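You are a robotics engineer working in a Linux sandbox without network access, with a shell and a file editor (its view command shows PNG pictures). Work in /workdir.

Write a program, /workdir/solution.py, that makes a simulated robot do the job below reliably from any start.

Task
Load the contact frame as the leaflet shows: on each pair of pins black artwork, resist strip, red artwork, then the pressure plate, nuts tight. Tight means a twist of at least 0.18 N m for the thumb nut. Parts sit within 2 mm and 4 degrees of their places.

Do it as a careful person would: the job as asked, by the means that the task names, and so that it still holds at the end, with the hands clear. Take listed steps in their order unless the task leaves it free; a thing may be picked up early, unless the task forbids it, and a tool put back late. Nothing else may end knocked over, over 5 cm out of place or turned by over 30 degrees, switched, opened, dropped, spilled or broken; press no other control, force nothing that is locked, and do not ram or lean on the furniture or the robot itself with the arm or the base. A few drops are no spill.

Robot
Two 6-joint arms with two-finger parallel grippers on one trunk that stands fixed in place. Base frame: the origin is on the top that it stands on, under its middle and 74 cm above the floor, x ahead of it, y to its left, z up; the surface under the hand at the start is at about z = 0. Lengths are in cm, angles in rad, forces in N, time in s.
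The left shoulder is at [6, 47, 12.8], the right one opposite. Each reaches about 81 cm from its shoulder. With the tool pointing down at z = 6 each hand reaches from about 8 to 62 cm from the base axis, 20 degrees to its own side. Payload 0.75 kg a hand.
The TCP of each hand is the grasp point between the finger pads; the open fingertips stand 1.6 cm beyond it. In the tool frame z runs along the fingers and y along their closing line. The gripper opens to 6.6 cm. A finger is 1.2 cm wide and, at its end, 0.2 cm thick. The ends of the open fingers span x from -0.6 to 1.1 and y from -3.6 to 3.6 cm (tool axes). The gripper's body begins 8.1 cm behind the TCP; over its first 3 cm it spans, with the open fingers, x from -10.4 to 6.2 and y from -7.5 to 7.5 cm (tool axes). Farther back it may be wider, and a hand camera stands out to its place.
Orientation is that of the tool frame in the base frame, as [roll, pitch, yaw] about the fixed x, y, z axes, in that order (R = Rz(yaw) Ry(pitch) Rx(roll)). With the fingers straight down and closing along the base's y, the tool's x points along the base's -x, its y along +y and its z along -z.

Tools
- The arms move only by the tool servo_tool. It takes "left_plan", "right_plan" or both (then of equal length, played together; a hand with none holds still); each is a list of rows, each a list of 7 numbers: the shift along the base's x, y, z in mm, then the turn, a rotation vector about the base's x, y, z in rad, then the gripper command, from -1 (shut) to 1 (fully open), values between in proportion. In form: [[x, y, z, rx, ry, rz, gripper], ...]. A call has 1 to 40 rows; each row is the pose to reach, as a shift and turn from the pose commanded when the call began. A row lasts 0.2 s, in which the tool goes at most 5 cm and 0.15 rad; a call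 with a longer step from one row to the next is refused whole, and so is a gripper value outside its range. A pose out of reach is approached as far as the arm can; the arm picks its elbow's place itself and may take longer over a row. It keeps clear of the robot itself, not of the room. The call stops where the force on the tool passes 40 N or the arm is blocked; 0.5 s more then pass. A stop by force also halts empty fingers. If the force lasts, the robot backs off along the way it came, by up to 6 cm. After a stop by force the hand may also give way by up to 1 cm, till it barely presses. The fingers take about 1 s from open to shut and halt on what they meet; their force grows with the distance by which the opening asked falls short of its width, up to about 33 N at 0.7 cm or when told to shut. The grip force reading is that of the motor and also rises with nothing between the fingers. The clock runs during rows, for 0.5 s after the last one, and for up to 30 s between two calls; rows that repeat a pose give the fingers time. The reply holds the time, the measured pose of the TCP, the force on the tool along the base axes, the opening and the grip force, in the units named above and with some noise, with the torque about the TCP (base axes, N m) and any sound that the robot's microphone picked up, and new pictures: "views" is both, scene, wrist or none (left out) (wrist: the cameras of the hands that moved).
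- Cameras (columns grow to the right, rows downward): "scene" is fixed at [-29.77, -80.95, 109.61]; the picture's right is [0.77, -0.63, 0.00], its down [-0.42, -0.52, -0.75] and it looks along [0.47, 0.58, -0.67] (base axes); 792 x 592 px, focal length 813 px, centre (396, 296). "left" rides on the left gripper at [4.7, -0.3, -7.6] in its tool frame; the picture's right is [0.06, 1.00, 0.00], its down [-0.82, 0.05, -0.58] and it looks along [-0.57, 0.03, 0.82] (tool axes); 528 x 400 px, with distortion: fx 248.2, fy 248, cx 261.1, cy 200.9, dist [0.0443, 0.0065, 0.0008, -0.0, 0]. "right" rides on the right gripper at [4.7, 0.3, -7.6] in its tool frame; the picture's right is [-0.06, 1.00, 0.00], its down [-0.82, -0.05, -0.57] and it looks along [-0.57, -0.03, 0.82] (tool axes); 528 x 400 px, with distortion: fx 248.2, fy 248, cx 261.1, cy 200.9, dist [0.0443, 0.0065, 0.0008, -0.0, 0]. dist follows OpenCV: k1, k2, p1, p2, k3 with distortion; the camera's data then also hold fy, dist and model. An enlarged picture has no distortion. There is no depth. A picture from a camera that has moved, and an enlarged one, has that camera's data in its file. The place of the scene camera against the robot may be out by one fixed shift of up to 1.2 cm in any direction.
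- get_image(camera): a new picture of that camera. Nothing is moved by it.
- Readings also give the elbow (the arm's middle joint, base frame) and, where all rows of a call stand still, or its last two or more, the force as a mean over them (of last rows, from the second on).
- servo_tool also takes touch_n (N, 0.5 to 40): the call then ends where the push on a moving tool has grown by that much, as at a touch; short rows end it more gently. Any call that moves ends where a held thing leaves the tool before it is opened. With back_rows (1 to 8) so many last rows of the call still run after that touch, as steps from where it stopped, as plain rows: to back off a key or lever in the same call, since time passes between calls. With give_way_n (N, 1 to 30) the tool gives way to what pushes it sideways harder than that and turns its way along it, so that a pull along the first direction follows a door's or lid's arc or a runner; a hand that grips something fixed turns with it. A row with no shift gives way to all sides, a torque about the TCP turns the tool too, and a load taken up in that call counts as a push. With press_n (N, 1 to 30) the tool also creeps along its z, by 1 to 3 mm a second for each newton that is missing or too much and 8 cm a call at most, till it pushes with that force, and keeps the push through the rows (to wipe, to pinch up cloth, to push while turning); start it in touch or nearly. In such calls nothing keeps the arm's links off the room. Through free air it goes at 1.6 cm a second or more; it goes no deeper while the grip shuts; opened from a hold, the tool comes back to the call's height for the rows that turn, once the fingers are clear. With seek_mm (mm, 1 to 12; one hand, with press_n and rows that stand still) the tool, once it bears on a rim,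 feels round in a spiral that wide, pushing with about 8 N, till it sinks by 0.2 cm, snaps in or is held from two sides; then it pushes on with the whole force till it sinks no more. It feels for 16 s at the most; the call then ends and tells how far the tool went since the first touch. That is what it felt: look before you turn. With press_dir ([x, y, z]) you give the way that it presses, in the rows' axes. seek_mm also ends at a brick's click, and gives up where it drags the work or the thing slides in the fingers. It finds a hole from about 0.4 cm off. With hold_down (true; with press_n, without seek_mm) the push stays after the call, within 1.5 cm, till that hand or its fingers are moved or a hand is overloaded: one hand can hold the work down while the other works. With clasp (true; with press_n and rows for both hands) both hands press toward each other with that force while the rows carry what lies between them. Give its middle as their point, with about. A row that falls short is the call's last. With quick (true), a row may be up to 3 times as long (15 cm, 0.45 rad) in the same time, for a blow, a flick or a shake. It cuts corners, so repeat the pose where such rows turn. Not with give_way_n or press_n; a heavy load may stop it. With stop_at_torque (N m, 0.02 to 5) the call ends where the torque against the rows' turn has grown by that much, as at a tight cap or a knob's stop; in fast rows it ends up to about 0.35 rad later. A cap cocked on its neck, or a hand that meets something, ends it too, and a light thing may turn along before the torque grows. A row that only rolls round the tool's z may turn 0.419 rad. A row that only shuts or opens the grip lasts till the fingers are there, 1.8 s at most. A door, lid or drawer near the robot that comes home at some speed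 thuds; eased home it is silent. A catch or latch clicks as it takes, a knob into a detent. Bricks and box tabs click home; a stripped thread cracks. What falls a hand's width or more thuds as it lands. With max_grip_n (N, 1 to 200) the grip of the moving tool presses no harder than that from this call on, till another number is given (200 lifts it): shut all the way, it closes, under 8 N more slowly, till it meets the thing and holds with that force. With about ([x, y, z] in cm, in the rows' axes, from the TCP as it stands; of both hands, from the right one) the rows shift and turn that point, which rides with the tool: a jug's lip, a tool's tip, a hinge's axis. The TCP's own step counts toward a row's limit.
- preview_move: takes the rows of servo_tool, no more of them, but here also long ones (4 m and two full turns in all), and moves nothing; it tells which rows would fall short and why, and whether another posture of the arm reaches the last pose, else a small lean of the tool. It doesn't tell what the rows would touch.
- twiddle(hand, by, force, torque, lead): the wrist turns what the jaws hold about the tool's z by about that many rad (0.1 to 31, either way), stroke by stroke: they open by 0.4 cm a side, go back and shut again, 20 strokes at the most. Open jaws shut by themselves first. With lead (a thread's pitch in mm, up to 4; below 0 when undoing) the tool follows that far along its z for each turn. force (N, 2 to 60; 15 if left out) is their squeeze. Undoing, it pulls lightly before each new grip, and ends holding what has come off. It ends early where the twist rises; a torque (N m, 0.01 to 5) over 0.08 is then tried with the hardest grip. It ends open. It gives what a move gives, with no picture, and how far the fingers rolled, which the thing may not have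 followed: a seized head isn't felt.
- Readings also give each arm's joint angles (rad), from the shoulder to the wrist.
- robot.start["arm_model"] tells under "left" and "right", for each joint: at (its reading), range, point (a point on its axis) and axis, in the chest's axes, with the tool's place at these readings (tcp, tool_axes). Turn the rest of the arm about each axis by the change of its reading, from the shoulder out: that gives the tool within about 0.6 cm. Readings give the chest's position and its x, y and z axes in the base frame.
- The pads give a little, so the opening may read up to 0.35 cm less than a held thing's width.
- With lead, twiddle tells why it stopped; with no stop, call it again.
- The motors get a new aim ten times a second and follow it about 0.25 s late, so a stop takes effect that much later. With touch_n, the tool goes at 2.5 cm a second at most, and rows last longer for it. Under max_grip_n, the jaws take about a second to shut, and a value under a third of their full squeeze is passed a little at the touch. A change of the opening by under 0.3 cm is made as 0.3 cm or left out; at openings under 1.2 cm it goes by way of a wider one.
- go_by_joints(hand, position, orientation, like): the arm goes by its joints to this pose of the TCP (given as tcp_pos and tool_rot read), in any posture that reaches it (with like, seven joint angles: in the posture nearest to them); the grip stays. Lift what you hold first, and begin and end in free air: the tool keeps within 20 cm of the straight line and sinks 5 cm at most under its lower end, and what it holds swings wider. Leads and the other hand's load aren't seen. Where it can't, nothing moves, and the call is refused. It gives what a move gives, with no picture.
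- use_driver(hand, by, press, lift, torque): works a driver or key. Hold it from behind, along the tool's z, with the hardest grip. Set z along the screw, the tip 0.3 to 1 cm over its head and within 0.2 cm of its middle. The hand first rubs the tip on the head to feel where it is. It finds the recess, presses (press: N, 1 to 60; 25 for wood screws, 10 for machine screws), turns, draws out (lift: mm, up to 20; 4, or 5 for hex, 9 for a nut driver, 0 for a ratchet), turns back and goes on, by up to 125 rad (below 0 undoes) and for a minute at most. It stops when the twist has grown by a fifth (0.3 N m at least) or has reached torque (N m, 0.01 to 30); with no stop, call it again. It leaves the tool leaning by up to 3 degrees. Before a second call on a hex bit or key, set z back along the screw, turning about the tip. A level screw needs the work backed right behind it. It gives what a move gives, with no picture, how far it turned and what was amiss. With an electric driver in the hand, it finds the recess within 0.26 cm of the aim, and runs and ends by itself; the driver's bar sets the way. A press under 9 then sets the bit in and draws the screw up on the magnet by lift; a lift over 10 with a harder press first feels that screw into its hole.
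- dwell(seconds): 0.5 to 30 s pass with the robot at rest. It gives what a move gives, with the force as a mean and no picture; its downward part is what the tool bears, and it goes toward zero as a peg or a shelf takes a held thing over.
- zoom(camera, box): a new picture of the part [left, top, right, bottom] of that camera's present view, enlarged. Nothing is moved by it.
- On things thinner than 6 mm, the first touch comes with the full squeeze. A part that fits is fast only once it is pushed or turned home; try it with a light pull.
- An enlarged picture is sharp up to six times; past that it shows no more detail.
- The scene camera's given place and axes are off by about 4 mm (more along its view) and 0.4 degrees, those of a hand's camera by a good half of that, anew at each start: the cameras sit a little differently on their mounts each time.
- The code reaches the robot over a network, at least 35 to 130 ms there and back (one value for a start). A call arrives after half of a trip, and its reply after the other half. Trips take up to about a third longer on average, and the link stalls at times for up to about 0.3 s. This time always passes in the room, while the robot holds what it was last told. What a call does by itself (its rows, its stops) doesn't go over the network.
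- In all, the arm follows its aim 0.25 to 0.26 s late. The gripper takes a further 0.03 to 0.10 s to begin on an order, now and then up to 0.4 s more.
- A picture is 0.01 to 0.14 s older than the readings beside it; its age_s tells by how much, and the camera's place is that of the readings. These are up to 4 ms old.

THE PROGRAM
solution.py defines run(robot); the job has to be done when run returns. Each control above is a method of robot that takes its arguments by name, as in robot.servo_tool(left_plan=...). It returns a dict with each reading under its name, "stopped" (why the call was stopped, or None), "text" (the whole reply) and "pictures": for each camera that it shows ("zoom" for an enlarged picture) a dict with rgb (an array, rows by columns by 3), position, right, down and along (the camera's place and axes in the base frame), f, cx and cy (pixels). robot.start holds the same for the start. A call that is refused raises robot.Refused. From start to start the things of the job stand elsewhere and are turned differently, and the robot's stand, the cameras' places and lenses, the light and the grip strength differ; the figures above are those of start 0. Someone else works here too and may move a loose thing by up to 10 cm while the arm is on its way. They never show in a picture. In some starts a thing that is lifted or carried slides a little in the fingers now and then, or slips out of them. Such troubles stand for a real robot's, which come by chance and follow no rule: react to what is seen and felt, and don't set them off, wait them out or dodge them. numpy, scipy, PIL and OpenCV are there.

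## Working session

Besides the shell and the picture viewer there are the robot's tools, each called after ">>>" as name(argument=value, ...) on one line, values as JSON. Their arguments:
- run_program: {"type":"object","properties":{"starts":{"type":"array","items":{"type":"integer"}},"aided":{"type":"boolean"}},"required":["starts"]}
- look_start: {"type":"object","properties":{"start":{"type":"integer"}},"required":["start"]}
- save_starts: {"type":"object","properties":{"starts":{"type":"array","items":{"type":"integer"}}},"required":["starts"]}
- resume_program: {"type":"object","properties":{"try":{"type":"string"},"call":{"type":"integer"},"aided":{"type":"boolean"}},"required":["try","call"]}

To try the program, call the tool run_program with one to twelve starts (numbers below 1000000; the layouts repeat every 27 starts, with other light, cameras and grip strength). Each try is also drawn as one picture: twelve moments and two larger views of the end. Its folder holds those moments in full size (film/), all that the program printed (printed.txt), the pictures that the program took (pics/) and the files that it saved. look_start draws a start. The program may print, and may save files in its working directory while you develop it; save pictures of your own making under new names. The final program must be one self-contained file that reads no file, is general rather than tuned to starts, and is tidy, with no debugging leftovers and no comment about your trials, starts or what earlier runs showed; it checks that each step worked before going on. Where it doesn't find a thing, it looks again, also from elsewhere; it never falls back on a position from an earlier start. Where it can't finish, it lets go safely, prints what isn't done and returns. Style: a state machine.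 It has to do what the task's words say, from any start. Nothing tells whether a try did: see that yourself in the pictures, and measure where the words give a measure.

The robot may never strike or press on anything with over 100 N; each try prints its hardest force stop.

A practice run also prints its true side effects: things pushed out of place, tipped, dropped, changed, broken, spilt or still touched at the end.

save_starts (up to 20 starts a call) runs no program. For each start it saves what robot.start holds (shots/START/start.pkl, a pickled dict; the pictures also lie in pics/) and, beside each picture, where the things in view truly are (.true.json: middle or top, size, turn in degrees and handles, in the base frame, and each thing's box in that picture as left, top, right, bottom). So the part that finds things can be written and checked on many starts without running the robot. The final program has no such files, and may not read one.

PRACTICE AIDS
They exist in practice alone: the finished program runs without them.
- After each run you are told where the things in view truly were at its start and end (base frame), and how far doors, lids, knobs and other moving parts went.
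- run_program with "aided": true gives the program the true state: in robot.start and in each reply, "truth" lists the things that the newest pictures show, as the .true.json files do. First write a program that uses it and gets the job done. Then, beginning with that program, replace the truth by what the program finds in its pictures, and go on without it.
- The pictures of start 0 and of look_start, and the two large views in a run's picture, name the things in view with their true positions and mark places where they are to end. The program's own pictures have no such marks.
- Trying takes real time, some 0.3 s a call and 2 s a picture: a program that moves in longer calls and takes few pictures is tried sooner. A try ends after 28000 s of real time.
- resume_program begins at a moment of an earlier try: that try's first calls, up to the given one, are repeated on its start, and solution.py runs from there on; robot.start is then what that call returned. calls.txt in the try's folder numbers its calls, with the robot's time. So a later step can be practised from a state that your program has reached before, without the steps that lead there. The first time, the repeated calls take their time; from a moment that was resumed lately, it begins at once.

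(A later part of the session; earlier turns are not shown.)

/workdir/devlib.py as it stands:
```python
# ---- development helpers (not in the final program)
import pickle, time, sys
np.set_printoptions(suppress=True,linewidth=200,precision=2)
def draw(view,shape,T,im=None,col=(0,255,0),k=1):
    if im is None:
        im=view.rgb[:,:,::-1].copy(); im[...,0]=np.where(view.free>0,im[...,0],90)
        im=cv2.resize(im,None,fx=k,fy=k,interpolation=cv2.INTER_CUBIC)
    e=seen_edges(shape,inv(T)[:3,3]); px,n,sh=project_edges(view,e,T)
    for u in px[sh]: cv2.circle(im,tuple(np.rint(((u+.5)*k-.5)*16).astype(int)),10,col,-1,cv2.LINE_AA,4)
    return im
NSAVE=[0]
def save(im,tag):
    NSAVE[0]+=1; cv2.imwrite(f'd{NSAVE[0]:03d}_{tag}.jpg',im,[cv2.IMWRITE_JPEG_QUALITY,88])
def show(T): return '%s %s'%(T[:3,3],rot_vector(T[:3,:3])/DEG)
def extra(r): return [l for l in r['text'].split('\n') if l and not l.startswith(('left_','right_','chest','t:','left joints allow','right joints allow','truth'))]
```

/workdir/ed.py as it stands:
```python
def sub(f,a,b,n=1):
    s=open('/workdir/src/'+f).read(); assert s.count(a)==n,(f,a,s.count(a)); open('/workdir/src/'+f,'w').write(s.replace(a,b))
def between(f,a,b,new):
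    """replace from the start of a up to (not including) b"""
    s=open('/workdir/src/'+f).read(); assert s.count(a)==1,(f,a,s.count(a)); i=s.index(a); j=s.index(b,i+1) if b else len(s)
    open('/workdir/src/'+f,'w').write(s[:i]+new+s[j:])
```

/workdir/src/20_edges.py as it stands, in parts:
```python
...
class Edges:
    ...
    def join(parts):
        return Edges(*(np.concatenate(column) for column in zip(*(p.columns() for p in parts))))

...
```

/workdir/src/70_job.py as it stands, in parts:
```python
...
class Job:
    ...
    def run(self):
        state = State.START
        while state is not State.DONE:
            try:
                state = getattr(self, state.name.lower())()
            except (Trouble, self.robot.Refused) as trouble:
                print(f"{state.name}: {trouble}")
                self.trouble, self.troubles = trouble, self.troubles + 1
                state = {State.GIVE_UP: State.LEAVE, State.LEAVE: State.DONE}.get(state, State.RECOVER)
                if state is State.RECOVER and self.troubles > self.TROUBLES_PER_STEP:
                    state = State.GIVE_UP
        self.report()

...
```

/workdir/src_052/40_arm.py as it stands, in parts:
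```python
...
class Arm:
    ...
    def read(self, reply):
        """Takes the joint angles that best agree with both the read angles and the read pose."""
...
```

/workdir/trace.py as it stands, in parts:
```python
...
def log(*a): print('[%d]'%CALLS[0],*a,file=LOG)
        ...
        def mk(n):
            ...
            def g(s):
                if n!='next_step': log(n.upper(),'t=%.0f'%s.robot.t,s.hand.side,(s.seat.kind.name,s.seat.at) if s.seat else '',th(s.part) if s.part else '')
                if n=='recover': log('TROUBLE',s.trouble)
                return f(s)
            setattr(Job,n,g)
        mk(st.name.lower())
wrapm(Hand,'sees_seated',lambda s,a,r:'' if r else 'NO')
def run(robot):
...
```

```bash
cd /workdir && sed -n 280,400p runs/056_start44/log.txt | grep -v preview | cut -c1-200
```

```text
[436]    set_fingers (0, 15.0) -> 4.91 tips[43.76 -7.07  0.94]
[441]    fit d090 Strip s0.89 v0.89 d10 [-0.1  -0.02 -0.04] [ 0.99  0.03 -0.89]
[441] PLACE t=460 left ('red artwork', (0, 5.0, 2.9)) 
[442]    first_allowed left n2 k0 cost0.4 tips[32.2 24.9  3.2] head176 lean30
[447]    fit d091 Strip s0.78 v0.90 d10 [ 0.03 -0.   -0.08] [3.85 1.01 0.21]
[447]    fit d092 Frame s0.80 v0.20 d21 [-0.02 -0.03 -0.02] [ 0.    0.01 -0.07]
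[450]    fit d093 Strip s0.80 v0.90 d10 [-0.    0.    0.02] [-0.1   0.03  0.04]
[450]    fit d094 Frame s0.95 v0.07 d15 [ 0.   -0.08  0.04] [ 0.04 -0.06 -0.07]
[456]    settle miss 0.04 0.09
[456]       go [0.01 0.04 0.1 ] dq[ 1.4 -3.9  3.3 -6.  -0.1 10. ] lead[ -3.6  11.6 -13.8 -17.3 -21.3   5.5] q[ 1.04  0.1   2.18 -0.73  0.92 -1.72]
[456]       go [ 0.1  -0.08  0.07] dq[-2.2 -2.1 -0.5 -0.9 -5.2 -4.8] lead[ -5.1  12.  -11.8 -13.7 -13.6   7.7] q[ 1.04  0.1   2.17 -0.73  0.91 -1.73]
[456]       go [ 0.06 -0.09 -0.08] dq[-1.4  2.7 -1.  -0.6 -5.4  2. ] lead[  1.5   8.3  -7.1 -13.5  -6.2   9.8] q[ 1.04  0.1   2.17 -0.73  0.91 -1.72]
[456]       go [-0.08  0.05 -0.05] dq[ 1.3  2.2 -1.3  3.8  5.4 -1.8] lead[ -0.2 -24.6   4.7 -17.7 -13.6   6.8] q[ 1.04  0.1   2.17 -0.72  0.92 -1.73]
[456]       go [-0.03 -0.08 -0.03] dq[ 2.   1.1 -0.1 -0.9 -1.4  5.1] lead[ -8.  -24.7   4.4 -17.9 -18.9   7.2] q[ 1.04  0.1   2.17 -0.73  0.91 -1.72]
[456]       go [ 0.    0.03 -0.08] dq[-2.5  1.4 -0.4  4.2 -1.4 -3.8] lead[ -4.8 -25.7   1.3 -17.9  -8.8   7.8] q[ 1.04  0.1   2.17 -0.72  0.91 -1.73]
[457]    dip 0.68 mark[[5.73, 4.95, 4.41], [-5.47, 4.98, 4.49]]
[458] REPLY stopped in row 11 (left hand): the held thing left the tool; the commanded pose is now the measured one []
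[458]    dip RAISED the left hand stopped: stopped in row 11 (left hand): the held thing left the tool; the commanded pose is now the measured one
[458] RECOVER t=487 left ('red artwork', (0, 5.0, 2.9)) 
[458] TROUBLE the left hand stopped: stopped in row 11 (left hand): the held thing left the tool; the commanded pose is now the measured one
[460]    set_fingers (1.73,) -> 1.74 tips[32.66 25.18  3.65]
[461] CHECK t=491 left ('red artwork', (0, 5.0, 2.9)) 
[463]    fit d095 Strip s0.19 v0.53 d15 [ 0.02  0.07 -0.03] [-0.4   0.15 -1.02]
[463]    sight RAISED the red artwork is not seen at [30.3 24.7  2.9]
[463]    sees_seated NO
[464]    first_allowed left n23 k0 cost0.0 tips[31.2 24.4 10.9] head-30 lean15
[468]    fit d096 Strip s0.31 v0.99 d18 [0.28 0.06 0.26] [ 0.06  2.03 -0.97]
[468]    sight RAISED the red artwork is not seen at [30.3 24.7  2.9]
[468]    sees_seated NO
[469]    first_allowed left n13 k0 cost0.2 tips[30.  23.8 10.9] head-120 lean15
[472]    fit d097 Strip s0.26 v0.88 d18 [ 0.08  0.04 -0.18] [-0.29  0.18 -0.61]
[472]    sight RAISED the red artwork is not seen at [30.3 24.7  2.9]
[472]    sees_seated NO
[473]    first_allowed left n7 k0 cost0.3 tips[30.6 25.7 10.9] head60 lean15
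[476]    fit d098 Strip s0.36 v0.84 d18 [0.33 0.03 0.32] [ 0.23  2.23 -0.77]
[476]    sight RAISED the red artwork is not seen at [30.3 24.7  2.9]
[476]    sees_seated NO
[476] RECOVER t=512 left ('red artwork', (0, 5.0, 2.9)) 
[476] TROUBLE the red artwork is not in its place
[477] FIND_PART t=514 left ('red artwork', (0, 5.0, 2.9)) 
[478]    first_allowed left n36 k0 cost0.1 tips[30.8 25.1 21.9] head-30 lean15
[481]    things red artwork(30.1,26.8,2.57|16)
[481] PICK t=519 left ('red artwork', (0, 5.0, 2.9)) red artwork(30.1,26.8,2.57|16)
[482]    first_allowed left n4 k0 cost6.4 tips[32.1 27.   1.7] head4 lean33
[485]    fit d099 Strip s0.81 v1.00 d17 [-0.12 -0.41  0.63] [-4.68  2.22  1.71]
[488]    fit d100 Strip s0.87 v0.69 d11 [ 0.08  0.03 -0.08] [1.27 0.98 0.31]
[489]    settle miss 0.10 0.03
[492]    settle RAISED the left hand is held off [33.1 27.6  3.3]
[492]       go [ 0.11 -0.2   0.62] dq[  0.3 -11.4  -4.5   7.6  10.5  10. ] lead[ -1.8  13.9  28.7   9.7 -35.1 -31.4] q[0.27 0.4  1.9  0.67 1.36 0.1 ]
[492]       go [ 0.12 -0.19  0.61] dq[ -1.7 -11.3  -2.7  10.9   9.6   9.9] lead[ -1.9  19.2  29.3  -2.6 -39.4 -37. ] q[0.27 0.4  1.91 0.67 1.36 0.1 ]
[492]       go [ 0.12 -0.19  0.59] dq[ -1.7 -11.4  -2.2  10.9   8.3   9.8] lead[ -0.2  24.7  29.8  -7.3 -42.5 -41.2] q[0.27 0.4  1.91 0.67 1.36 0.1 ]
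[492] RECOVER t=532 left ('red artwork', (0, 5.0, 2.9)) red artwork(30.2,26.7,3.23|16)
[492] TROUBLE the left hand is held off [33.1 27.6  3.3]
[494] FIND_PART t=534 left ('red artwork', (0, 5.0, 2.9)) 
[495]    first_allowed left n38 k0 cost0.4 tips[30.1 26.6 21.9] head-90 lean15
[499]    things red artwork(29.8,26.4,2.89|17) red artwork(30.2,14.6,2.53|0)
[499] PICK t=540 left ('red artwork', (0, 5.0, 2.9)) red artwork(29.8,26.4,2.89|17)
[500]    first_allowed left n10 k0 cost2.8 tips[27.9 25.9  2.5] head21 lean19
[503]    fit d101 Strip s0.77 v1.00 d16 [ 0.02 -0.01 -0.1 ] [-16.15  -0.15  -0.15]
[506]    fit d102 Strip s0.66 v1.00 d12 [-0.03 -0.01 -0.05] [ 0.75 -0.45  0.11]
[507]    settle miss 0.00 0.10
[515]    settle miss 0.18 0.32
[515]       go [ 0.06 -0.12  0.43] dq[  1.1 -10.1  -4.1   0.7   7.1  -3.5] lead[  0.6   7.   31.5  10.  -44.1 -12.6] q[0.57 0.16 2.07 0.34 1.08 0.6 ]
[515]       go [ 0.05 -0.14  0.39] dq[ 0.3 -9.4 -2.9  3.5  5.2 -5.3] lead[ -6.7  11.   32.6   2.  -45.7  -3.1] q[0.57 0.16 2.07 0.34 1.08 0.6 ]
[515]       go [ 0.06 -0.13  0.39] dq[-0.9 -9.2 -2.6  5.2  5.1 -5.4] lead[ -3.8  15.4  33.5  -1.4 -48.2  -0.3] q[0.57 0.16 2.07 0.34 1.08 0.6 ]
[515]       go [ 0.05 -0.14  0.36] dq[-0.6 -8.8 -2.3  5.3  4.2 -5.4] lead[  1.5  18.6  34.1  -3.6 -49.4   1.9] q[0.57 0.16 2.08 0.34 1.08 0.6 ]
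[515]       go [ 0.04 -0.16  0.36] dq[ 0.2 -8.8 -2.4  5.1  4.  -5.1] lead[  0.9  21.7  34.9  -5.4 -50.7   3.6] q[0.57 0.16 2.07 0.34 1.08 0.6 ]
[515]       go [ 0.06 -0.17  0.35] dq[ 0.3 -8.8 -1.9  5.1  2.  -7.2] lead[ -1.   24.6  35.2  -7.1 -50.1   7.4] q[0.57 0.16 2.08 0.34 1.08 0.6 ]
[515]       go [ 0.08 -0.18  0.33] dq[ 0.5 -8.7 -1.6  5.2  0.6 -7.2] lead[ -1.4  27.3  35.4  -9.  -49.2  10. ] q[0.57 0.16 2.08 0.34 1.08 0.6 ]
[515]       go [ 0.06 -0.17  0.32] dq[ 0.4 -9.  -0.7  5.3  0.  -7.2] lead[ -1.8  30.3  34.9 -10.8 -46.3  12.5] q[0.57 0.16 2.08 0.34 1.07 0.6 ]
[516]    set_fingers (0, 15.0) -> 5.33 tips[28.06 25.23  2.7 ]
[521]    fit d103 Strip s0.75 v0.91 d11 [0.17 0.07 0.22] [13.59 -0.31 -1.2 ]
[521] PLACE t=563 left ('red artwork', (0, 5.0, 2.9)) 
[522]    first_allowed left n2 k0 cost1.3 tips[32.4 24.9  3.4] head176 lean20
[527]    fit d104 Strip s0.78 v0.91 d10 [ 0.02 -0.01  0.06] [ 2.83  1.18 -0.03]
[527]    fit d105 Frame s0.71 v0.16 d21 [-0.08  0.08 -0.  ] [0.   0.01 0.58]
[530]    fit d106 Strip s0.80 v0.91 d10 [ 0. -0.  0.] [-0.24  0.01  0.06]
[530]    fit d107 Frame s0.98 v0.06 d15 [-0.01 -0.04  0.04] [ 0.05 -0.06 -0.11]
[532]    settle miss 0.06 0.06
[533]    dip 0.70 mark[[5.66, 4.99, 4.41], [-5.54, 5.05, 4.47]]
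[534]    dip 0.64 mark[[5.85, 4.87, 4.14], [-5.35, 4.98, 4.19]]
[536] RECOVER t=587 left ('red artwork', (0, 5.0, 2.9)) 
[536] TROUBLE the red artwork has left the fingers
[538]    set_fingers (5.84,) -> 5.85 tips[32.52 24.85  3.79]
[539] CHECK t=591 left ('red artwork', (0, 5.0, 2.9)) 
[541]    fit d108 Strip s0.77 v1.00 d15 [-0.02  0.18 -0.19] [-2.28  0.59 -0.11]
[541]    sight RAISED the red artwork is not seen at [30.1 24.8  2.9]
[541]    sees_seated NO
[542]    first_allowed left n23 k0 cost0.3 tips[30.9 25.4 10.9] head30 lean15
[547]    fit d109 Strip s0.81 v0.98 d18 [ 0.01  0.11 -0.17] [-0.68  1.13  0.07]
[547] FIND_PART t=606 left ('pressure plate', (0, 0, 3.1999999999999997)) 
[547] PICK t=606 left ('pressure plate', (0, 0, 3.1999999999999997)) pressure plate(44.6,17.7,0.00|-1)
[548]    first_allowed left n4 k0 cost0.5 tips[44.6 17.7  1.3] head179 lean15
[551]    fit d110 Plate s0.95 v0.70 d19 [-0.14 -0.08 -0.04] [ 0.04 -0.44 -0.22]
[554]    fit d111 Plate s0.93 v0.66 d14 [ 0.01  0.01 -0.03] [ 0.03 -0.64 -0.04]
[555]    settle miss 0.13 0.03
[556]    settle miss 0.08 0.01
[557]    set_fingers (0, 200.0) -> 1.56 tips[44.31 17.7   1.15]
[562]    fit d112 Plate s0.85 v0.41 d12 [ 0.06 -0.01  0.17] [ 0.03 -0.28 -0.06]
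[562] PLACE t=622 left ('pressure plate', (0, 0, 3.1999999999999997)) 
[563]    first_allowed left n2 k0 cost0.1 tips[30.3 19.8  4.4] head0 lean15
[567]    fit d113 Plate s0.94 v0.41 d11 [-0.01 -0.   -0.02] [ 0.06 -0.86 -0.01]
[567]    fit d114 Frame s0.87 v0.29 d23 [-0.02  0.08 -0.01] [0.01 0.01 0.05]
[570]    fit d115 Plate s0.84 v0.41 d11 [-0.   -0.   -0.01] [ 0.02 -0.29 -0.01]
[570]    fit d116 Frame s0.74 v0.26 d17 [ 0.02 -0.01  0.04] [-0.02  0.03  0.  ]
[571]    settle miss 0.05 0.06
[572]    dip 0.72 mark[[-0.05, 10.04, 5.05], [-0.01, -9.96, 4.89]]
[573]    dip 0.37 mark[[-0.07, 10.06, 4.76], [-0.05, -9.94, 4.43]]
[575]    fit d117 Plate s0.80 v0.41 d11 [-0.    0.02 -0.  ] [-0.14  0.06 -0.03]
[579]    set_fingers (2.5999999999999996,) -> 2.57 tips[30.29 19.72  4.5 ]
[580] CHECK t=644 left ('pressure plate', (0, 0, 3.1999999999999997)) 
[582]    fit d118 Plate s0.83 v0.60 d15 [-0.04 -0.06 -0.08] [-0.03  0.72  0.09]
[582] FIND_PART t=646 left ('thumb nut', (0, -10.0, 4.0)) 
[582] PICK t=646 left ('thumb nut', (0, -10.0, 4.0)) thumb nut(18.5,-11.5,0.00|-0)
[583]    first_allowed left n14 k0 cost1.6 tips[ 18.4 -11.6   0.5] head45 lean28
[587]    fit d119 Nut s0.90 v1.00 d19 [ 0.02 -0.09 -0.05] [-0.05 -0.05  0.  ]
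[587]    sight nut at [ 18.49 -11.63  -0.05]
[591]    fit d120 Nut s0.88 v1.00 d12 [ 0.04  0.   -0.08] [-0.01  0.   -0.  ]
[591]    sight nut at [ 18.53 -11.62  -0.08]
[591]    settle miss 0.12 0.22
[592]    settle miss 0.08 0.08
```

```bash
cd /workdir && sed -n 100,135p runs/056_start25/log.txt | grep -v preview | cut -c1-200; cat m.py; cat pc.py
```

```text
[146]    first_allowed left n62 None
[146] DRAW_HOLDER t=155 left ('register pin', (-5.6, -5.0, 1.2)) register pin(14.5,36.6,0.40|55)
[147]    first_allowed left n52 k0 cost0.4 tips[12.2 33.3  2. ] head-65 lean12
[151]    fit d011 Pin s0.83 v1.00 d19 [-0.07 -0.05  0.03] [0.09 0.12 0.  ]
[155]    fit d012 Pin s0.85 v1.00 d14 [-0.01 -0.02  0.01] [0.01 0.01 0.  ]
[156]    settle miss 0.12 0.01
[157]    settle miss 0.07 0.00
[158]    set_fingers (0, 200.0) -> 0.67 tips[12.22 33.25  1.93]
[160]    set_fingers (2.8,) -> 2.77 tips[13.37 31.67  1.86]
[161] FIND_PART t=174 left ('register pin', (-5.6, -5.0, 1.2)) 
[162]    first_allowed left n28 k0 cost0.3 tips[14.4 35.9 22. ] head30 lean15
[166]    things pin holder(12.4,30.6,0.00|52)
[166]    pin colour True [255. 231. 151.] 255.0 d32
[166]    things pin holder(12.4,30.6,0.00|52) register pin(16.1,35.3,0.40|52)
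[167]    first_allowed left n17 k0 cost0.5 tips[15.2 36.5 22. ] head120 lean15
[170]    things pin holder(12.2,30.4,0.00|53)
[170]    pin colour True [255. 251. 182.] 255.0 d34
[170]    pin colour True [255. 251. 181.] 255.0 d33
[170]    pin colour True [255. 250. 174.] 255.0 d32
[170]    pin colour True [255. 227. 140.] 255.0 d32
[170]    things pin holder(12.2,30.4,0.00|53) register pin(8.6,25.6,0.40|53) register pin(11.0,28.8,0.40|53) register pin(13.5,31.9,0.40|53) register pin(15.9,35.1,0.40|53)
[170] PICK t=185 left ('register pin', (-5.6, -5.0, 1.2)) register pin(15.9,35.1,0.40|53)
[171]    first_allowed left n65 k0 cost0.4 tips[15.9 35.1  2. ] head-52 lean12
[175]    fit d013 Pin s0.89 v1.00 d18 [-0.14 -0.08  0.05] [ 0.12 -0.14  0.  ]
[179]    fit d014 Pin s0.87 v1.00 d14 [-0.02 -0.02  0.01] [ 0.01 -0.01  0.  ]
[180]    settle miss 0.06 0.03
[181]    settle miss 0.06 0.14
#!/usr/bin/env python3
# usage: m.py run_glob pattern [cols] [scale] [slice]
import sys,os; from dv import *
d=sorted(glob.glob('runs/'+sys.argv[1]))[-1]; fs=sorted(sum([glob.glob(d+'/'+p) for p in sys.argv[2].split(',')],[]))
if len(sys.argv)>5: fs=eval('fs['+sys.argv[5]+']')
if os.path.exists('v/a.png'): os.remove('v/a.png')
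mont(fs,int(sys.argv[3]) if len(sys.argv)>3 else 3,scale=float(sys.argv[4]) if len(sys.argv)>4 else 1,labels=[os.path.basename(f)[:-4] for f in fs]); print(d,len(fs))
#!/usr/bin/env python3
# usage: pc.py run calls(comma or a-b) [cols] [scale] : montage of the pictures taken at these calls
import sys,os; from dv import *
d=sorted(glob.glob('runs/'+sys.argv[1]))[-1]; n=0; m={}
for l in open(d+'/calls.txt'):
    w=l.split()
    if w and w[-1] in('get_image','zoom'): n+=1; m[int(w[0])]=n
want=[]
for t in sys.argv[2].split(','):
    a=t.split('-'); want+=[c for c in range(int(a[0]),int(a[-1])+1) if c in m]
al=sorted([f for f in glob.glob(d+'/pics/*.png') if '/000_' not in f],key=lambda f:int(os.path.basename(f).split('_')[0])); fs=[al[m[c]-1] for c in want]
if os.path.exists('v/a.png'): os.remove('v/a.png')
mont(fs,int(sys.argv[3]) if len(sys.argv)>3 else 3,scale=float(sys.argv[4]) if len(sys.argv)>4 else .8,labels=[str(c) for c in want]); print(d,len(fs))
```

```bash
cd /workdir && cat > /tmp/e.py <<'E'
from ed import *
sub('70_job.py','''            except (Trouble, self.robot.Refused) as trouble:
''','''            except Exception as trouble:    # whatever it was, the hand has to get clear of the work
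''')
E
PYTHONPATH=. python3 /tmp/e.py && python3 - <<'E'
s=open('/workdir/trace.py').read()
s=s.replace("""                if n=='recover': log('TROUBLE',s.trouble)
""","""                if n=='recover':
                    log('TROUBLE',s.trouble)
                    if not isinstance(s.trouble,Trouble):
                        import traceback; tb=''.join(traceback.format_exception(type(s.trouble),s.trouble,s.trouble.__traceback__)); log('UNFORESEEN',tb); print('UNFORESEEN',tb[-600:])
""")
open('/workdir/trace.py','w').write(s)
E
./mk.sh devlib.py trace.py; cp -r src src_056
```

```text
2010 solution.py
```

>>> run_program(starts=[55,57,58,59,62,63,65,66,67,69,70,74], aided=true)

```text
start 55: the program ran to its end; ended at 1210 s after 973 calls; force stops 0; side effects: none; picture: runs/057_start55/film.png
truly, at the start (base frame, cm): register pin middle [22.9, 50.1, 2.1], turned 76.0 degrees; register pin middle [22.0, 46.2, 2.1], turned 76.0 degrees; register pin middle [21.0, 42.3, 2.1], turned 76.0 degrees; register pin middle [20.1, 38.4, 2.1], turned 76.0 degrees; bottom artwork middle [32.6, 41.4, 1.6], turned 0.0 degrees; resist strip middle [48.6, 41.5, 1.5], turned 0.0 degrees; top artwork middle [40.6, 41.5, 1.6], turned 0.0 degrees; bottom artwork middle [38.1, -4.8, 1.6], turned -8.0 degrees; resist strip middle [30.2, -3.6, 1.5], turned -8.0 degrees; top artwork middle [46.0, -6.0, 1.6], turned -8.0 degrees; pressure plate middle [46.1, 19.3, 1.7], turned -90.0 degrees; thumb nut middle [34.1, -15.4, 0.8], turned -124.0 degrees; thumb nut middle [16.7, -3.7, 0.8], turned 78.0 degrees; artwork rest middle [38.1, -4.8, 0.7], turned -98.0 degrees; contact frame base middle [31.0, 19.0, 2.7], turned -90.0 degrees; thick washer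 middle [30.5, -22.0, 1.8], turned 90.0 degrees
truly, at the end (base frame, cm): register pin middle [25.4, 24.0, 2.9], turned 11.0 degrees; register pin middle [36.5, 13.9, 2.9], turned 34.0 degrees; register pin middle [25.3, 14.0, 2.9], turned -3.0 degrees; register pin middle [36.6, 23.9, 2.9], turned 98.0 degrees; bottom artwork middle [30.9, 14.0, 2.6], turned -90.0 degrees; resist strip middle [31.0, 24.0, 2.8], turned -90.0 degrees; top artwork middle [30.9, 13.9, 3.0], turned 90.0 degrees; bottom artwork middle [31.0, 23.9, 2.5], turned -90.0 degrees; resist strip middle [30.9, 14.0, 2.8], turned -90.0 degrees; top artwork middle [30.9, 24.0, 3.0], turned -90.0 degrees; pressure plate middle [30.9, 19.0, 4.9], turned 89.0 degrees; thumb nut middle [31.0, 29.0, 4.8], turned 149.0 degrees; thumb nut middle [30.9, 9.0, 4.8], turned -11.0 degrees; artwork rest middle [40.6, 41.5, 0.7], turned -90.0 degrees; register pin holder middle [21.5, 44.3, 0.7], turned -104.0 degrees; spacer sleeve middle [30.5, -33.0, 1.6], turned 90.0 degrees
PLACE: the left hand stopped: stopped in row 13 (left hand): the held thing left the tool; the commanded pose is now the measured one
PICK: the left hand is held off [32.6  5.5  3. ]
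The contact frame is loaded and its nuts are tight.
cpu 62 [np.float64(1.04), np.float64(0.36)]

start 57: the program ran to its end; ended at 1060 s after 845 calls; force stops 0; side effects: none; picture: runs/057_start57/film.png
truly, at the start (base frame, cm): register pin middle [18.6, 36.6, 2.1], turned 90.0 degrees; register pin middle [18.5, 32.6, 2.1], turned 90.0 degrees; register pin middle [18.5, 28.6, 2.1], turned 90.0 degrees; register pin middle [18.5, 24.6, 2.1], turned 90.0 degrees; bottom artwork middle [32.5, 43.5, 1.6], turned 2.0 degrees; resist strip middle [48.5, 44.2, 1.5], turned 2.0 degrees; top artwork middle [40.5, 43.8, 1.6], turned 2.0 degrees; bottom artwork middle [40.1, -6.0, 1.6], turned 5.0 degrees; resist strip middle [32.1, -6.7, 1.5], turned 5.0 degrees; top artwork middle [48.1, -5.2, 1.6], turned 5.0 degrees; pressure plate middle [46.4, 16.5, 1.7], turned -85.0 degrees; thumb nut middle [24.7, -15.3, 0.8], turned 8.0 degrees; thumb nut middle [14.9, 16.2, 0.8], turned -157.0 degrees; artwork rest middle [40.1, -6.0, 0.7], turned -85.0 degrees; contact frame base middle [31.0, 19.0, 2.7], turned -90.0 degrees; thick washer middle [30.5, -22.0, 1.8], turned 90.0 degrees
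truly, at the end (base frame, cm): register pin middle [25.4, 14.0, 2.9], turned 79.0 degrees; register pin middle [36.6, 14.0, 2.9], turned 136.0 degrees; register pin middle [25.3, 24.0, 2.9], turned 136.0 degrees; register pin middle [36.5, 24.0, 2.9], turned 137.0 degrees; bottom artwork middle [31.0, 13.9, 2.6], turned 90.0 degrees; resist strip middle [31.0, 23.9, 2.8], turned 90.0 degrees; top artwork middle [31.0, 14.0, 3.0], turned 90.0 degrees; bottom artwork middle [30.9, 23.9, 2.6], turned -90.0 degrees; resist strip middle [31.0, 14.0, 2.8], turned -90.0 degrees; top artwork middle [30.9, 23.9, 3.0], turned -90.0 degrees; pressure plate middle [30.9, 19.0, 4.9], turned 90.0 degrees; thumb nut middle [30.9, 29.0, 4.7], turned 54.0 degrees; thumb nut middle [31.0, 9.0, 4.8], turned -97.0 degrees; artwork rest middle [40.5, 43.8, 0.7], turned -88.0 degrees; spacer sleeve middle [30.5, -33.0, 1.6], turned 90.0 degrees; spacer sleeve middle [36.5, -33.0, 1.6], turned 90.0 degrees
The contact frame is loaded and its nuts are tight.
cpu 53 [np.float64(0.31), np.float64(0.27)]

start 58: the program ran to its end; ended at 1340 s after 847 calls; force stops 0; side effects: none; picture: runs/057_start58/film.png
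truly, at the start (base frame, cm): register pin middle [20.2, 48.8, 2.1], turned 103.0 degrees; register pin middle [21.1, 44.9, 2.1], turned 103.0 degrees; register pin middle [21.9, 41.0, 2.1], turned 103.0 degrees; register pin middle [22.8, 37.1, 2.1], turned 103.0 degrees; bottom artwork middle [35.9, 40.6, 1.6], turned 10.0 degrees; resist strip middle [51.7, 43.4, 1.5], turned 10.0 degrees; top artwork middle [43.8, 42.0, 1.6], turned 10.0 degrees; bottom artwork middle [41.1, -4.9, 1.6], turned 2.0 degrees; resist strip middle [33.1, -5.2, 1.5], turned 2.0 degrees; top artwork middle [49.1, -4.5, 1.6], turned 2.0 degrees; pressure plate middle [47.5, 18.6, 1.7], turned -86.0 degrees; thumb nut middle [17.3, 12.4, 0.8], turned 166.0 degrees; thumb nut middle [26.2, -16.1, 0.8], turned 107.0 degrees; leaflet middle [59.9, -51.0, 13.3], turned -90.0 degrees; spacer sleeve middle [42.5, -33.0, 1.6], turned 90.0 degrees; spacer sleeve middle [36.5, -33.0, 1.6], turned 90.0 degrees
truly, at the end (base frame, cm): register pin middle [25.4, 14.0, 2.9], turned 43.0 degrees; register pin middle [36.6, 14.0, 2.9], turned 61.0 degrees; register pin middle [25.4, 24.0, 2.9], turned 79.0 degrees; register pin middle [36.6, 24.0, 2.9], turned 135.0 degrees; resist strip middle [31.0, 24.0, 2.8], turned -90.0 degrees; top artwork middle [30.9, 14.0, 3.1], turned 90.0 degrees; bottom artwork middle [31.0, 24.0, 2.6], turned -90.0 degrees; resist strip middle [31.0, 14.0, 2.8], turned -90.0 degrees; top artwork middle [49.1, -4.5, 1.6], turned 2.0 degrees; pressure plate middle [47.5, 18.6, 1.7], turned -86.0 degrees; thumb nut middle [17.3, 12.4, 0.8], turned 166.0 degrees; thumb nut middle [26.2, -16.1, 0.8], turned 107.0 degrees; register pin holder middle [21.3, 42.9,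 0.7], turned -77.0 degrees; spacer sleeve middle [30.5, -33.0, 1.6], turned 90.0 degrees; spacer sleeve middle [36.5, -33.0, 1.6], turned 90.0 degrees; artwork rest middle [43.8, 42.0, 0.7], turned -80.0 degrees
CHECK: the red artwork is not in its place
PICK: the red artwork is not seen at [32.2 13.2  2.8]
PICK: the red artwork is not seen at [32.2 13.2  2.9]
PICK: the red artwork is not seen at [32.2 13.2  2.9]
PICK: the red artwork is not seen at [32.2 13.2  2.8]
PICK: the red artwork is not seen at [32.2 13.2  2.9]
PICK: the red artwork is not seen at [32.3 13.2  2.9]
PICK: the red artwork is not seen at [32.1 13.2  2.9]
PICK: the red artwork is not seen at [32.2 13.2  2.8]
PICK: the red artwork is not seen at [32.2 13.2  2.9]
CHECK: the red artwork is not in its place
Not done: a red artwork is not in its place; a pressure plate is not in its place; a thumb nut is not in its place.
cpu 203 [0.0, 0.0]

start 59: the program ran to its end; ended at 1153 s after 859 calls; force stops 0; side effects: none; picture: runs/057_start59/film.png
truly, at the start (base frame, cm): bottom artwork middle [40.6, 40.1, 1.6], turned -3.0 degrees; resist strip middle [56.6, 39.4, 1.5], turned -3.0 degrees; top artwork middle [48.6, 39.8, 1.6], turned -3.0 degrees; bottom artwork middle [35.4, -4.0, 1.6], turned -13.0 degrees; resist strip middle [27.6, -2.3, 1.5], turned -13.0 degrees; top artwork middle [43.2, -5.8, 1.6], turned -13.0 degrees; pressure plate middle [46.1, 17.1, 1.7], turned -85.0 degrees; thumb nut middle [19.1, -8.7, 0.8], turned -65.0 degrees; thumb nut middle [18.5, 17.3, 0.8], turned -60.0 degrees; leaflet middle [59.9, -51.0, 13.3], turned -90.0 degrees; spacer sleeve middle [42.5, -33.0, 1.6], turned 90.0 degrees; spacer sleeve middle [36.5, -33.0, 1.6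], turned 90.0 degrees; spacer sleeve middle [30.5, -33.0, 1.6], turned 90.0 degrees; bellows cup middle [42.5, -27.5, 2.0], turned -90.0 degrees; bellows cup middle [36.5, -27.5, 2.0], turned -90.0 degrees; spacer sleeve middle [24.5, -33.0, 1.6], turned 90.0 degrees
truly, at the end (base frame, cm): register pin middle [25.4, 14.0, 2.9], turned 56.0 degrees; register pin middle [36.6, 14.0, 2.9], turned 79.0 degrees; register pin middle [25.4, 24.0, 2.9], turned 50.0 degrees; register pin middle [36.6, 24.0, 2.9], turned 34.0 degrees; resist strip middle [31.1, 23.9, 2.8], turned -90.0 degrees; top artwork middle [31.0, 14.0, 3.0], turned 90.0 degrees; bottom artwork middle [31.0, 23.9, 2.5], turned -90.0 degrees; resist strip middle [31.1, 14.0, 2.8], turned -90.0 degrees; top artwork middle [31.1, 23.9, 3.0], turned 90.0 degrees; pressure plate middle [31.0, 18.9, 4.9], turned 90.0 degrees; thumb nut middle [31.0, 29.0, 4.8], turned 121.0 degrees; thumb nut middle [31.0, 9.0, 4.8], turned -25.0 degrees; spacer sleeve middle [30.5, -33.0, 1.6], turned 90.0 degrees; spacer sleeve middle [36.5, -33.0, 1.6], turned 90.0 degrees; spacer sleeve middle [24.5, -33.0, 1.6], turned 90.0 degrees; spacer sleeve middle [42.5, -33.0, 1.6], turned 90.0 degrees
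The contact frame is loaded and its nuts are tight.
cpu 52 [np.float64(0.31), np.float64(0.37)]

start 62: the program ran to its end; ended at 1173 s after 921 calls; force stops 0; side effects: none; picture: runs/057_start62/film.png
truly, at the start (base frame, cm): register pin middle [18.6, 39.1, 2.1], turned 58.0 degrees; register pin middle [16.5, 35.7, 2.1], turned 58.0 degrees; register pin middle [14.4, 32.3, 2.1], turned 58.0 degrees; register pin middle [12.3, 28.9, 2.1], turned 58.0 degrees; bottom artwork middle [41.8, 41.5, 1.6], turned -1.0 degrees; resist strip middle [57.8, 41.3, 1.5], turned -1.0 degrees; top artwork middle [49.8, 41.4, 1.6], turned -1.0 degrees; bottom artwork middle [40.5, -4.5, 1.6], turned 0.0 degrees; resist strip middle [32.5, -4.5, 1.5], turned 0.0 degrees; top artwork middle [48.5, -4.5, 1.6], turned 0.0 degrees; pressure plate middle [48.1, 20.4, 1.7], turned -89.0 degrees; thumb nut middle [14.7, 11.4, 0.8], turned -53.0 degrees; thumb nut middle [40.5, -14.8, 0.8], turned -136.0 degrees; leaflet middle [59.9, -51.0, 13.3], turned -90.0 degrees; spacer sleeve middle [42.5, -33.0, 1.6], turned 90.0 degrees; spacer sleeve middle [36.5, -33.0, 1.6], turned 90.0 degrees
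truly, at the end (base frame, cm): register pin middle [25.4, 14.0, 2.9], turned 34.0 degrees; register pin middle [36.6, 14.0, 2.9], turned 56.0 degrees; register pin middle [25.4, 24.0, 2.9], turned 56.0 degrees; register pin middle [36.6, 24.0, 2.9], turned 56.0 degrees; bottom artwork middle [31.0, 14.0, 2.6], turned 90.0 degrees; resist strip middle [31.1, 24.0, 2.8], turned -91.0 degrees; top artwork middle [31.0, 14.0, 3.0], turned -90.0 degrees; bottom artwork middle [31.0, 24.0, 2.5], turned -91.0 degrees; resist strip middle [31.0, 14.0, 2.8], turned -90.0 degrees; top artwork middle [31.0, 24.0, 3.0], turned 89.0 degrees; pressure plate middle [30.9, 19.0, 4.9], turned 90.0 degrees; thumb nut middle [31.0, 9.0, 4.8], turned -76.0 degrees; thumb nut middle [31.0, 29.0, 4.8], turned -176.0 degrees; spacer sleeve middle [30.5, -33.0, 1.6], turned 90.0 degrees; spacer sleeve middle [36.5, -33.0, 1.6], turned 90.0 degrees; spacer sleeve middle [24.5, -33.0, 1.6], turned 90.0 degrees
The contact frame is loaded and its nuts are tight.
cpu 57 [np.float64(0.29), np.float64(0.37)]

start 63: the program ran to its end; ended at 1285 s after 1000 calls; force stops 0; side effects: none; picture: runs/057_start63/film.png
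truly, at the start (base frame, cm): register pin middle [25.0, 50.9, 2.1], turned 77.0 degrees; register pin middle [24.1, 47.0, 2.1], turned 77.0 degrees; register pin middle [23.2, 43.1, 2.1], turned 77.0 degrees; register pin middle [22.3, 39.2, 2.1], turned 77.0 degrees; bottom artwork middle [34.3, 44.6, 1.6], turned 5.0 degrees; resist strip middle [50.3, 45.9, 1.5], turned 5.0 degrees; top artwork middle [42.3, 45.2, 1.6], turned 5.0 degrees; bottom artwork middle [45.5, -7.5, 1.6], turned -10.0 degrees; resist strip middle [37.7, -6.1, 1.5], turned -10.0 degrees; top artwork middle [53.4, -8.9, 1.6], turned -10.0 degrees; pressure plate middle [47.8, 19.6, 1.7], turned -90.0 degrees; thumb nut middle [13.8, 15.2, 0.8], turned 44.0 degrees; thumb nut middle [24.5, -0.1, 0.8], turned -151.0 degrees; leaflet middle [59.9, -51.0, 13.3], turned -90.0 degrees; spacer sleeve middle [42.5, -33.0, 1.6], turned 90.0 degrees; spacer sleeve middle [36.5, -33.0, 1.6], turned 90.0 degrees
truly, at the end (base frame, cm): register pin middle [36.6, 24.0, 2.9], turned 34.0 degrees; register pin middle [36.6, 14.0, 2.9], turned 34.0 degrees; register pin middle [25.4, 14.0, 2.9], turned 34.0 degrees; register pin middle [25.4, 24.0, 2.9], turned 56.0 degrees; resist strip middle [31.0, 24.0, 2.8], turned -90.0 degrees; top artwork middle [31.0, 13.9, 3.0], turned 90.0 degrees; bottom artwork middle [31.0, 23.9, 2.6], turned -90.0 degrees; resist strip middle [31.1, 13.9, 2.8], turned -90.0 degrees; top artwork middle [30.9, 24.0, 3.0], turned 90.0 degrees; pressure plate middle [31.1, 18.9, 4.9], turned 90.0 degrees; thumb nut middle [31.0, 9.0, 4.8], turned -50.0 degrees; thumb nut middle [31.0, 29.0, 4.8], turned -108.0 degrees; register pin holder middle [23.5, 45.1, 0.7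], turned -103.0 degrees; artwork rest middle [42.3, 45.2, 0.7], turned -85.0 degrees; spacer sleeve middle [30.5, -33.0, 1.6], turned 90.0 degrees; spacer sleeve middle [36.5, -33.0, 1.6], turned 90.0 degrees
PLACE: the left hand stopped: stopped in row 3 (left hand): the held thing left the tool; the commanded pose is now the measured one
The contact frame is loaded and its nuts are tight.
cpu 70 [np.float64(0.35), np.float64(0.48)]

start 65: the program ran to its end; ended at 1194 s after 923 calls; force stops 0; side effects: none; picture: runs/057_start65/film.png
truly, at the start (base frame, cm): register pin middle [23.2, 46.8, 2.1], turned 70.0 degrees; register pin middle [21.8, 43.1, 2.1], turned 70.0 degrees; register pin middle [20.5, 39.3, 2.1], turned 70.0 degrees; register pin middle [19.1, 35.5, 2.1], turned 70.0 degrees; bottom artwork middle [31.9, 42.0, 1.6], turned -5.0 degrees; resist strip middle [47.9, 40.6, 1.5], turned -5.0 degrees; top artwork middle [39.9, 41.3, 1.6], turned -5.0 degrees; bottom artwork middle [35.1, -3.2, 1.6], turned -9.0 degrees; resist strip middle [27.2, -1.9, 1.5], turned -9.0 degrees; top artwork middle [42.9, -4.5, 1.6], turned -9.0 degrees; pressure plate middle [46.7, 18.3, 1.7], turned -93.0 degrees; thumb nut middle [25.9, -13.4, 0.8], turned 24.0 degrees; thumb nut middle [15.8, 9.2, 0.8], turned 46.0 degrees; leaflet middle [59.9, -51.0, 13.3], turned -90.0 degrees; spacer sleeve middle [42.5, -33.0, 1.6], turned 90.0 degrees; spacer sleeve middle [36.5, -33.0, 1.6], turned 90.0 degrees
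truly, at the end (base frame, cm): register pin middle [25.4, 24.0, 2.9], turned 34.0 degrees; register pin middle [25.4, 14.0, 2.9], turned 34.0 degrees; register pin middle [36.6, 14.0, 2.9], turned 56.0 degrees; register pin middle [36.6, 24.0, 2.9], turned 79.0 degrees; bottom artwork middle [31.1, 23.9, 2.5], turned -90.0 degrees; resist strip middle [31.1, 23.9, 2.8], turned 90.0 degrees; top artwork middle [31.0, 14.1, 3.0], turned 90.0 degrees; bottom artwork middle [31.1, 14.0, 2.6], turned -90.0 degrees; resist strip middle [31.1, 14.0, 2.8], turned -90.0 degrees; top artwork middle [31.1, 23.9, 3.0], turned -90.0 degrees; pressure plate middle [30.9, 19.0, 4.9], turned 90.0 degrees; thumb nut middle [31.0, 29.0, 4.8], turned -165.0 degrees; thumb nut middle [31.0, 9.0, 4.8], turned 68.0 degrees; artwork rest middle [39.9, 41.3, 0.7], turned -95.0 degrees; spacer sleeve middle [30.5, -33.0, 1.6], turned 90.0 degrees; register pin holder middle [21.0, 41.2, 0.7], turned -109.0 degrees
The contact frame is loaded and its nuts are tight.
cpu 58 [np.float64(0.36), np.float64(0.33)]

start 66: the program ran to its end; ended at 1080 s after 865 calls; force stops 0; side effects: none; picture: runs/057_start66/film.png
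truly, at the start (base frame, cm): register pin middle [20.6, 48.9, 2.1], turned 80.0 degrees; register pin middle [19.9, 44.9, 2.1], turned 80.0 degrees; register pin middle [19.2, 41.0, 2.1], turned 80.0 degrees; register pin middle [18.5, 37.0, 2.1], turned 80.0 degrees; bottom artwork middle [32.3, 42.4, 1.6], turned 3.0 degrees; resist strip middle [48.3, 43.1, 1.5], turned 3.0 degrees; top artwork middle [40.3, 42.8, 1.6], turned 3.0 degrees; bottom artwork middle [40.3, -2.3, 1.6], turned 3.0 degrees; resist strip middle [32.3, -2.8, 1.5], turned 3.0 degrees; top artwork middle [48.3, -1.8, 1.6], turned 3.0 degrees; pressure plate middle [48.3, 21.4, 1.7], turned -89.0 degrees; thumb nut middle [18.5, -15.0, 0.8], turned -88.0 degrees; thumb nut middle [26.1, -14.1, 0.8], turned -47.0 degrees; leaflet middle [59.9, -51.0, 13.3], turned -90.0 degrees; spacer sleeve middle [42.5, -33.0, 1.6], turned 90.0 degrees; spacer sleeve middle [36.5, -33.0, 1.6], turned 90.0 degrees
truly, at the end (base frame, cm): register pin middle [25.4, 24.0, 2.9], turned 34.0 degrees; register pin middle [25.4, 14.0, 2.9], turned 34.0 degrees; register pin middle [36.6, 14.0, 2.9], turned 56.0 degrees; register pin middle [36.6, 24.0, 2.9], turned 79.0 degrees; bottom artwork middle [31.1, 24.0, 2.5], turned -90.0 degrees; resist strip middle [31.0, 24.0, 2.8], turned 90.0 degrees; top artwork middle [31.0, 14.0, 3.0], turned -90.0 degrees; resist strip middle [30.9, 14.1, 2.8], turned -90.0 degrees; top artwork middle [31.0, 23.9, 3.0], turned 90.0 degrees; pressure plate middle [31.0, 19.0, 4.9], turned 90.0 degrees; thumb nut middle [31.0, 29.0, 4.7], turned -39.0 degrees; thumb nut middle [31.0, 9.0, 4.8], turned -134.0 degrees; artwork rest middle [40.3, 42.8, 0.7], turned -87.0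 degrees; spacer sleeve middle [30.5, -33.0, 1.6], turned 90.0 degrees; register pin holder middle [19.5, 42.9, 0.7], turned -100.0 degrees; spacer sleeve middle [36.5, -33.0, 1.6], turned 90.0 degrees
The contact frame is loaded and its nuts are tight.
cpu 62 [np.float64(0.38), np.float64(0.32)]

start 67: the program ran to its end; ended at 1138 s after 906 calls; force stops 0; side effects: none; picture: runs/057_start67/film.png
truly, at the start (base frame, cm): register pin middle [21.2, 49.2, 2.1], turned 101.0 degrees; register pin middle [22.0, 45.3, 2.1], turned 101.0 degrees; register pin middle [22.7, 41.4, 2.1], turned 101.0 degrees; register pin middle [23.5, 37.4, 2.1], turned 101.0 degrees; bottom artwork middle [31.4, 43.4, 1.6], turned 3.0 degrees; resist strip middle [47.3, 44.2, 1.5], turned 3.0 degrees; top artwork middle [39.3, 43.8, 1.6], turned 3.0 degrees; bottom artwork middle [37.2, -2.2, 1.6], turned 4.0 degrees; resist strip middle [29.3, -2.7, 1.5], turned 4.0 degrees; top artwork middle [45.2, -1.6, 1.6], turned 4.0 degrees; pressure plate middle [46.6, 19.5, 1.7], turned -82.0 degrees; thumb nut middle [9.8, 10.0, 0.8], turned 17.0 degrees; thumb nut middle [26.7, -13.5, 0.8], turned -138.0 degrees; leaflet middle [59.9, -51.0, 13.3], turned -90.0 degrees; spacer sleeve middle [42.5, -33.0, 1.6], turned 90.0 degrees; spacer sleeve middle [36.5, -33.0, 1.6], turned 90.0 degrees
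truly, at the end (base frame, cm): register pin middle [25.4, 14.0, 2.9], turned 34.0 degrees; register pin middle [36.6, 14.0, 2.9], turned 56.0 degrees; register pin middle [25.4, 24.0, 2.9], turned 135.0 degrees; register pin middle [36.6, 24.0, 2.9], turned 134.0 degrees; bottom artwork middle [31.0, 24.0, 2.5], turned 90.0 degrees; resist strip middle [31.0, 24.0, 2.8], turned 90.0 degrees; top artwork middle [31.0, 23.9, 3.0], turned 90.0 degrees; resist strip middle [31.0, 13.9, 2.8], turned -90.0 degrees; top artwork middle [31.0, 13.9, 3.0], turned 90.0 degrees; pressure plate middle [31.0, 19.0, 4.9], turned 90.0 degrees; thumb nut middle [31.0, 9.0, 4.8], turned -60.0 degrees; thumb nut middle [31.0, 29.0, 4.8], turned 20.0 degrees; artwork rest middle [39.3, 43.8, 0.7], turned -87.0 degrees; register pin holder middle [22.2, 43.3, 0.7], turned -79.0 degrees; spacer sleeve middle [30.5, -33.0, 1.6], turned 90.0 degrees; spacer sleeve middle [36.5, -33.0, 1.6], turned 90.0 degrees
The contact frame is loaded and its nuts are tight.
cpu 55 [np.float64(0.32), np.float64(0.23)]

start 69: the program ran to its end; ended at 1089 s after 884 calls; force stops 0; side effects: none; picture: runs/057_start69/film.png
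truly, at the start (base frame, cm): register pin middle [19.9, 49.7, 2.1], turned 107.0 degrees; register pin middle [21.1, 45.9, 2.1], turned 107.0 degrees; register pin middle [22.2, 42.0, 2.1], turned 107.0 degrees; register pin middle [23.4, 38.2, 2.1], turned 107.0 degrees; bottom artwork middle [33.5, 41.9, 1.6], turned 0.0 degrees; resist strip middle [49.5, 41.9, 1.5], turned 0.0 degrees; top artwork middle [41.5, 41.9, 1.6], turned 0.0 degrees; bottom artwork middle [32.9, -4.3, 1.6], turned -14.0 degrees; resist strip middle [25.1, -2.4, 1.5], turned -14.0 degrees; top artwork middle [40.7, -6.2, 1.6], turned -14.0 degrees; pressure plate middle [46.6, 16.0, 1.7], turned -89.0 degrees; thumb nut middle [13.3, 33.2, 0.8], turned 27.0 degrees; thumb nut middle [22.1, -15.1, 0.8], turned -92.0 degrees; leaflet middle [59.9, -51.0, 13.3], turned -90.0 degrees; spacer sleeve middle [42.5, -33.0, 1.6], turned 90.0 degrees; spacer sleeve middle [36.5, -33.0, 1.6], turned 90.0 degrees
truly, at the end (base frame, cm): register pin middle [25.4, 14.0, 2.9], turned 33.0 degrees; register pin middle [36.6, 14.0, 2.9], turned 56.0 degrees; register pin middle [25.4, 24.0, 2.9], turned 79.0 degrees; register pin middle [36.6, 24.0, 2.9], turned 146.0 degrees; bottom artwork middle [31.0, 14.0, 2.6], turned -90.0 degrees; resist strip middle [31.0, 24.0, 2.8], turned 90.0 degrees; top artwork middle [31.0, 14.0, 3.0], turned 90.0 degrees; bottom artwork middle [31.0, 24.0, 2.5], turned -90.0 degrees; resist strip middle [31.0, 14.0, 2.8], turned 90.0 degrees; top artwork middle [30.9, 24.0, 3.0], turned -90.0 degrees; pressure plate middle [31.0, 19.1, 4.9], turned 90.0 degrees; thumb nut middle [31.0, 9.0, 4.8], turned 156.0 degrees; thumb nut middle [31.0, 29.0, 4.7],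 turned -96.0 degrees; artwork rest middle [41.5, 41.9, 0.7], turned -90.0 degrees; register pin holder middle [21.7, 43.9, 0.7], turned -73.0 degrees; spacer sleeve middle [30.5, -33.0, 1.6], turned 90.0 degrees
The contact frame is loaded and its nuts are tight.
cpu 59 [np.float64(0.27), np.float64(0.37)]

start 70: the program ran to its end; ended at 1263 s after 970 calls; force stops 0; side effects: none; picture: runs/057_start70/film.png
truly, at the start (base frame, cm): register pin middle [18.0, 38.7, 2.1], turned 81.0 degrees; register pin middle [17.4, 34.8, 2.1], turned 81.0 degrees; register pin middle [16.8, 30.8, 2.1], turned 81.0 degrees; bottom artwork middle [33.0, 44.2, 1.6], turned -6.0 degrees; resist strip middle [48.9, 42.4, 1.5], turned -6.0 degrees; top artwork middle [40.9, 43.3, 1.6], turned -6.0 degrees; bottom artwork middle [41.3, -7.0, 1.6], turned -1.0 degrees; resist strip middle [33.3, -6.8, 1.5], turned -1.0 degrees; top artwork middle [49.3, -7.1, 1.6], turned -1.0 degrees; pressure plate middle [48.0, 21.1, 1.7], turned -90.0 degrees; thumb nut middle [24.4, 1.1, 0.8], turned 32.0 degrees; thumb nut middle [16.5, -12.2, 0.8], turned 104.0 degrees; artwork rest middle [41.3, -7.0, 0.7], turned -91.0 degrees; artwork rest middle [40.9, 43.3, 0.7], turned -96.0 degrees; contact frame base middle [31.0, 19.0, 2.7], turned -90.0 degrees; register pin holder middle [17.7, 36.8, 0.7], turned -99.0 degrees
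truly, at the end (base frame, cm): register pin middle [25.4, 14.0, 2.9], turned 44.0 degrees; register pin middle [36.6, 14.0, 2.9], turned 78.0 degrees; register pin middle [25.4, 24.0, 2.9], turned 101.0 degrees; register pin middle [36.6, 24.0, 2.9], turned 144.0 degrees; bottom artwork middle [30.9, 14.0, 2.6], turned -90.0 degrees; resist strip middle [31.0, 24.0, 2.8], turned -90.0 degrees; top artwork middle [31.0, 14.0, 3.0], turned 90.0 degrees; bottom artwork middle [31.0, 24.0, 2.5], turned -90.0 degrees; resist strip middle [31.0, 14.0, 2.8], turned -90.0 degrees; top artwork middle [31.0, 24.0, 3.0], turned 90.0 degrees; pressure plate middle [31.0, 19.0, 4.9], turned 90.0 degrees; thumb nut middle [31.0, 9.0, 4.8], turned 42.0 degrees; thumb nut middle [31.0, 29.0, 4.8], turned -60.0 degrees; artwork rest middle [40.9, 43.3, 0.7], turned -96.0 degrees; spacer sleeve middle [30.5, -33.0, 1.6], turned 90.0 degrees; spacer sleeve middle [24.5, -33.0, 1.6], turned 90.0 degrees
PICK: the left hand is held off [51.7 -1.8  3.4]
The contact frame is loaded and its nuts are tight.
cpu 64 [np.float64(0.42), np.float64(0.34)]

start 74: the program ran to its end; ended at 1282 s after 1003 calls; force stops 0; side effects: none; picture: runs/057_start74/film.png
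truly, at the start (base frame, cm): register pin middle [25.8, 48.1, 2.1], turned 90.0 degrees; register pin middle [25.8, 44.1, 2.1], turned 90.0 degrees; register pin middle [25.8, 40.1, 2.1], turned 90.0 degrees; register pin middle [25.8, 36.1, 2.1], turned 90.0 degrees; bottom artwork middle [33.0, 46.0, 1.6], turned -3.0 degrees; resist strip middle [49.0, 45.2, 1.5], turned -3.0 degrees; top artwork middle [41.0, 45.6, 1.6], turned -3.0 degrees; bottom artwork middle [39.9, -3.7, 1.6], turned 5.0 degrees; resist strip middle [31.9, -4.3, 1.5], turned 5.0 degrees; top artwork middle [47.9, -3.0, 1.6], turned 5.0 degrees; pressure plate middle [47.5, 21.5, 1.7], turned -90.0 degrees; thumb nut middle [50.3, -13.7, 0.8], turned -163.0 degrees; thumb nut middle [8.2, 9.1, 0.8], turned -83.0 degrees; leaflet middle [59.9, -51.0, 13.3], turned -90.0 degrees; spacer sleeve middle [42.5, -33.0, 1.6], turned 90.0 degrees; spacer sleeve middle [36.5, -33.0, 1.6], turned 90.0 degrees
truly, at the end (base frame, cm): register pin middle [25.4, 14.0, 2.9], turned 34.0 degrees; register pin middle [36.6, 14.0, 2.9], turned 56.0 degrees; register pin middle [25.4, 24.0, 2.9], turned 79.0 degrees; register pin middle [36.6, 24.0, 2.9], turned 130.0 degrees; bottom artwork middle [31.0, 24.0, 2.5], turned 90.0 degrees; resist strip middle [31.0, 24.0, 2.8], turned 90.0 degrees; top artwork middle [31.1, 23.9, 3.0], turned -90.0 degrees; bottom artwork middle [31.0, 14.0, 2.6], turned -90.0 degrees; resist strip middle [31.0, 14.0, 2.8], turned -90.0 degrees; top artwork middle [30.9, 14.0, 3.0], turned -90.0 degrees; pressure plate middle [30.9, 19.0, 4.9], turned 90.0 degrees; thumb nut middle [31.0, 29.0, 4.8], turned 106.0 degrees; thumb nut middle [31.0, 9.0, 4.8], turned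 -177.0 degrees; register pin holder middle [26.0, 41.8, 0.7], turned -90.0 degrees; artwork rest middle [41.0, 45.6, 0.7], turned -93.0 degrees; spacer sleeve middle [30.5, -33.0, 1.6], turned 90.0 degrees
PLACE: the contact frame is not seen at [31.8 20.3  0. ]
The contact frame is loaded and its nuts are tight.
cpu 90 [np.float64(0.37), np.float64(0.25)]
```

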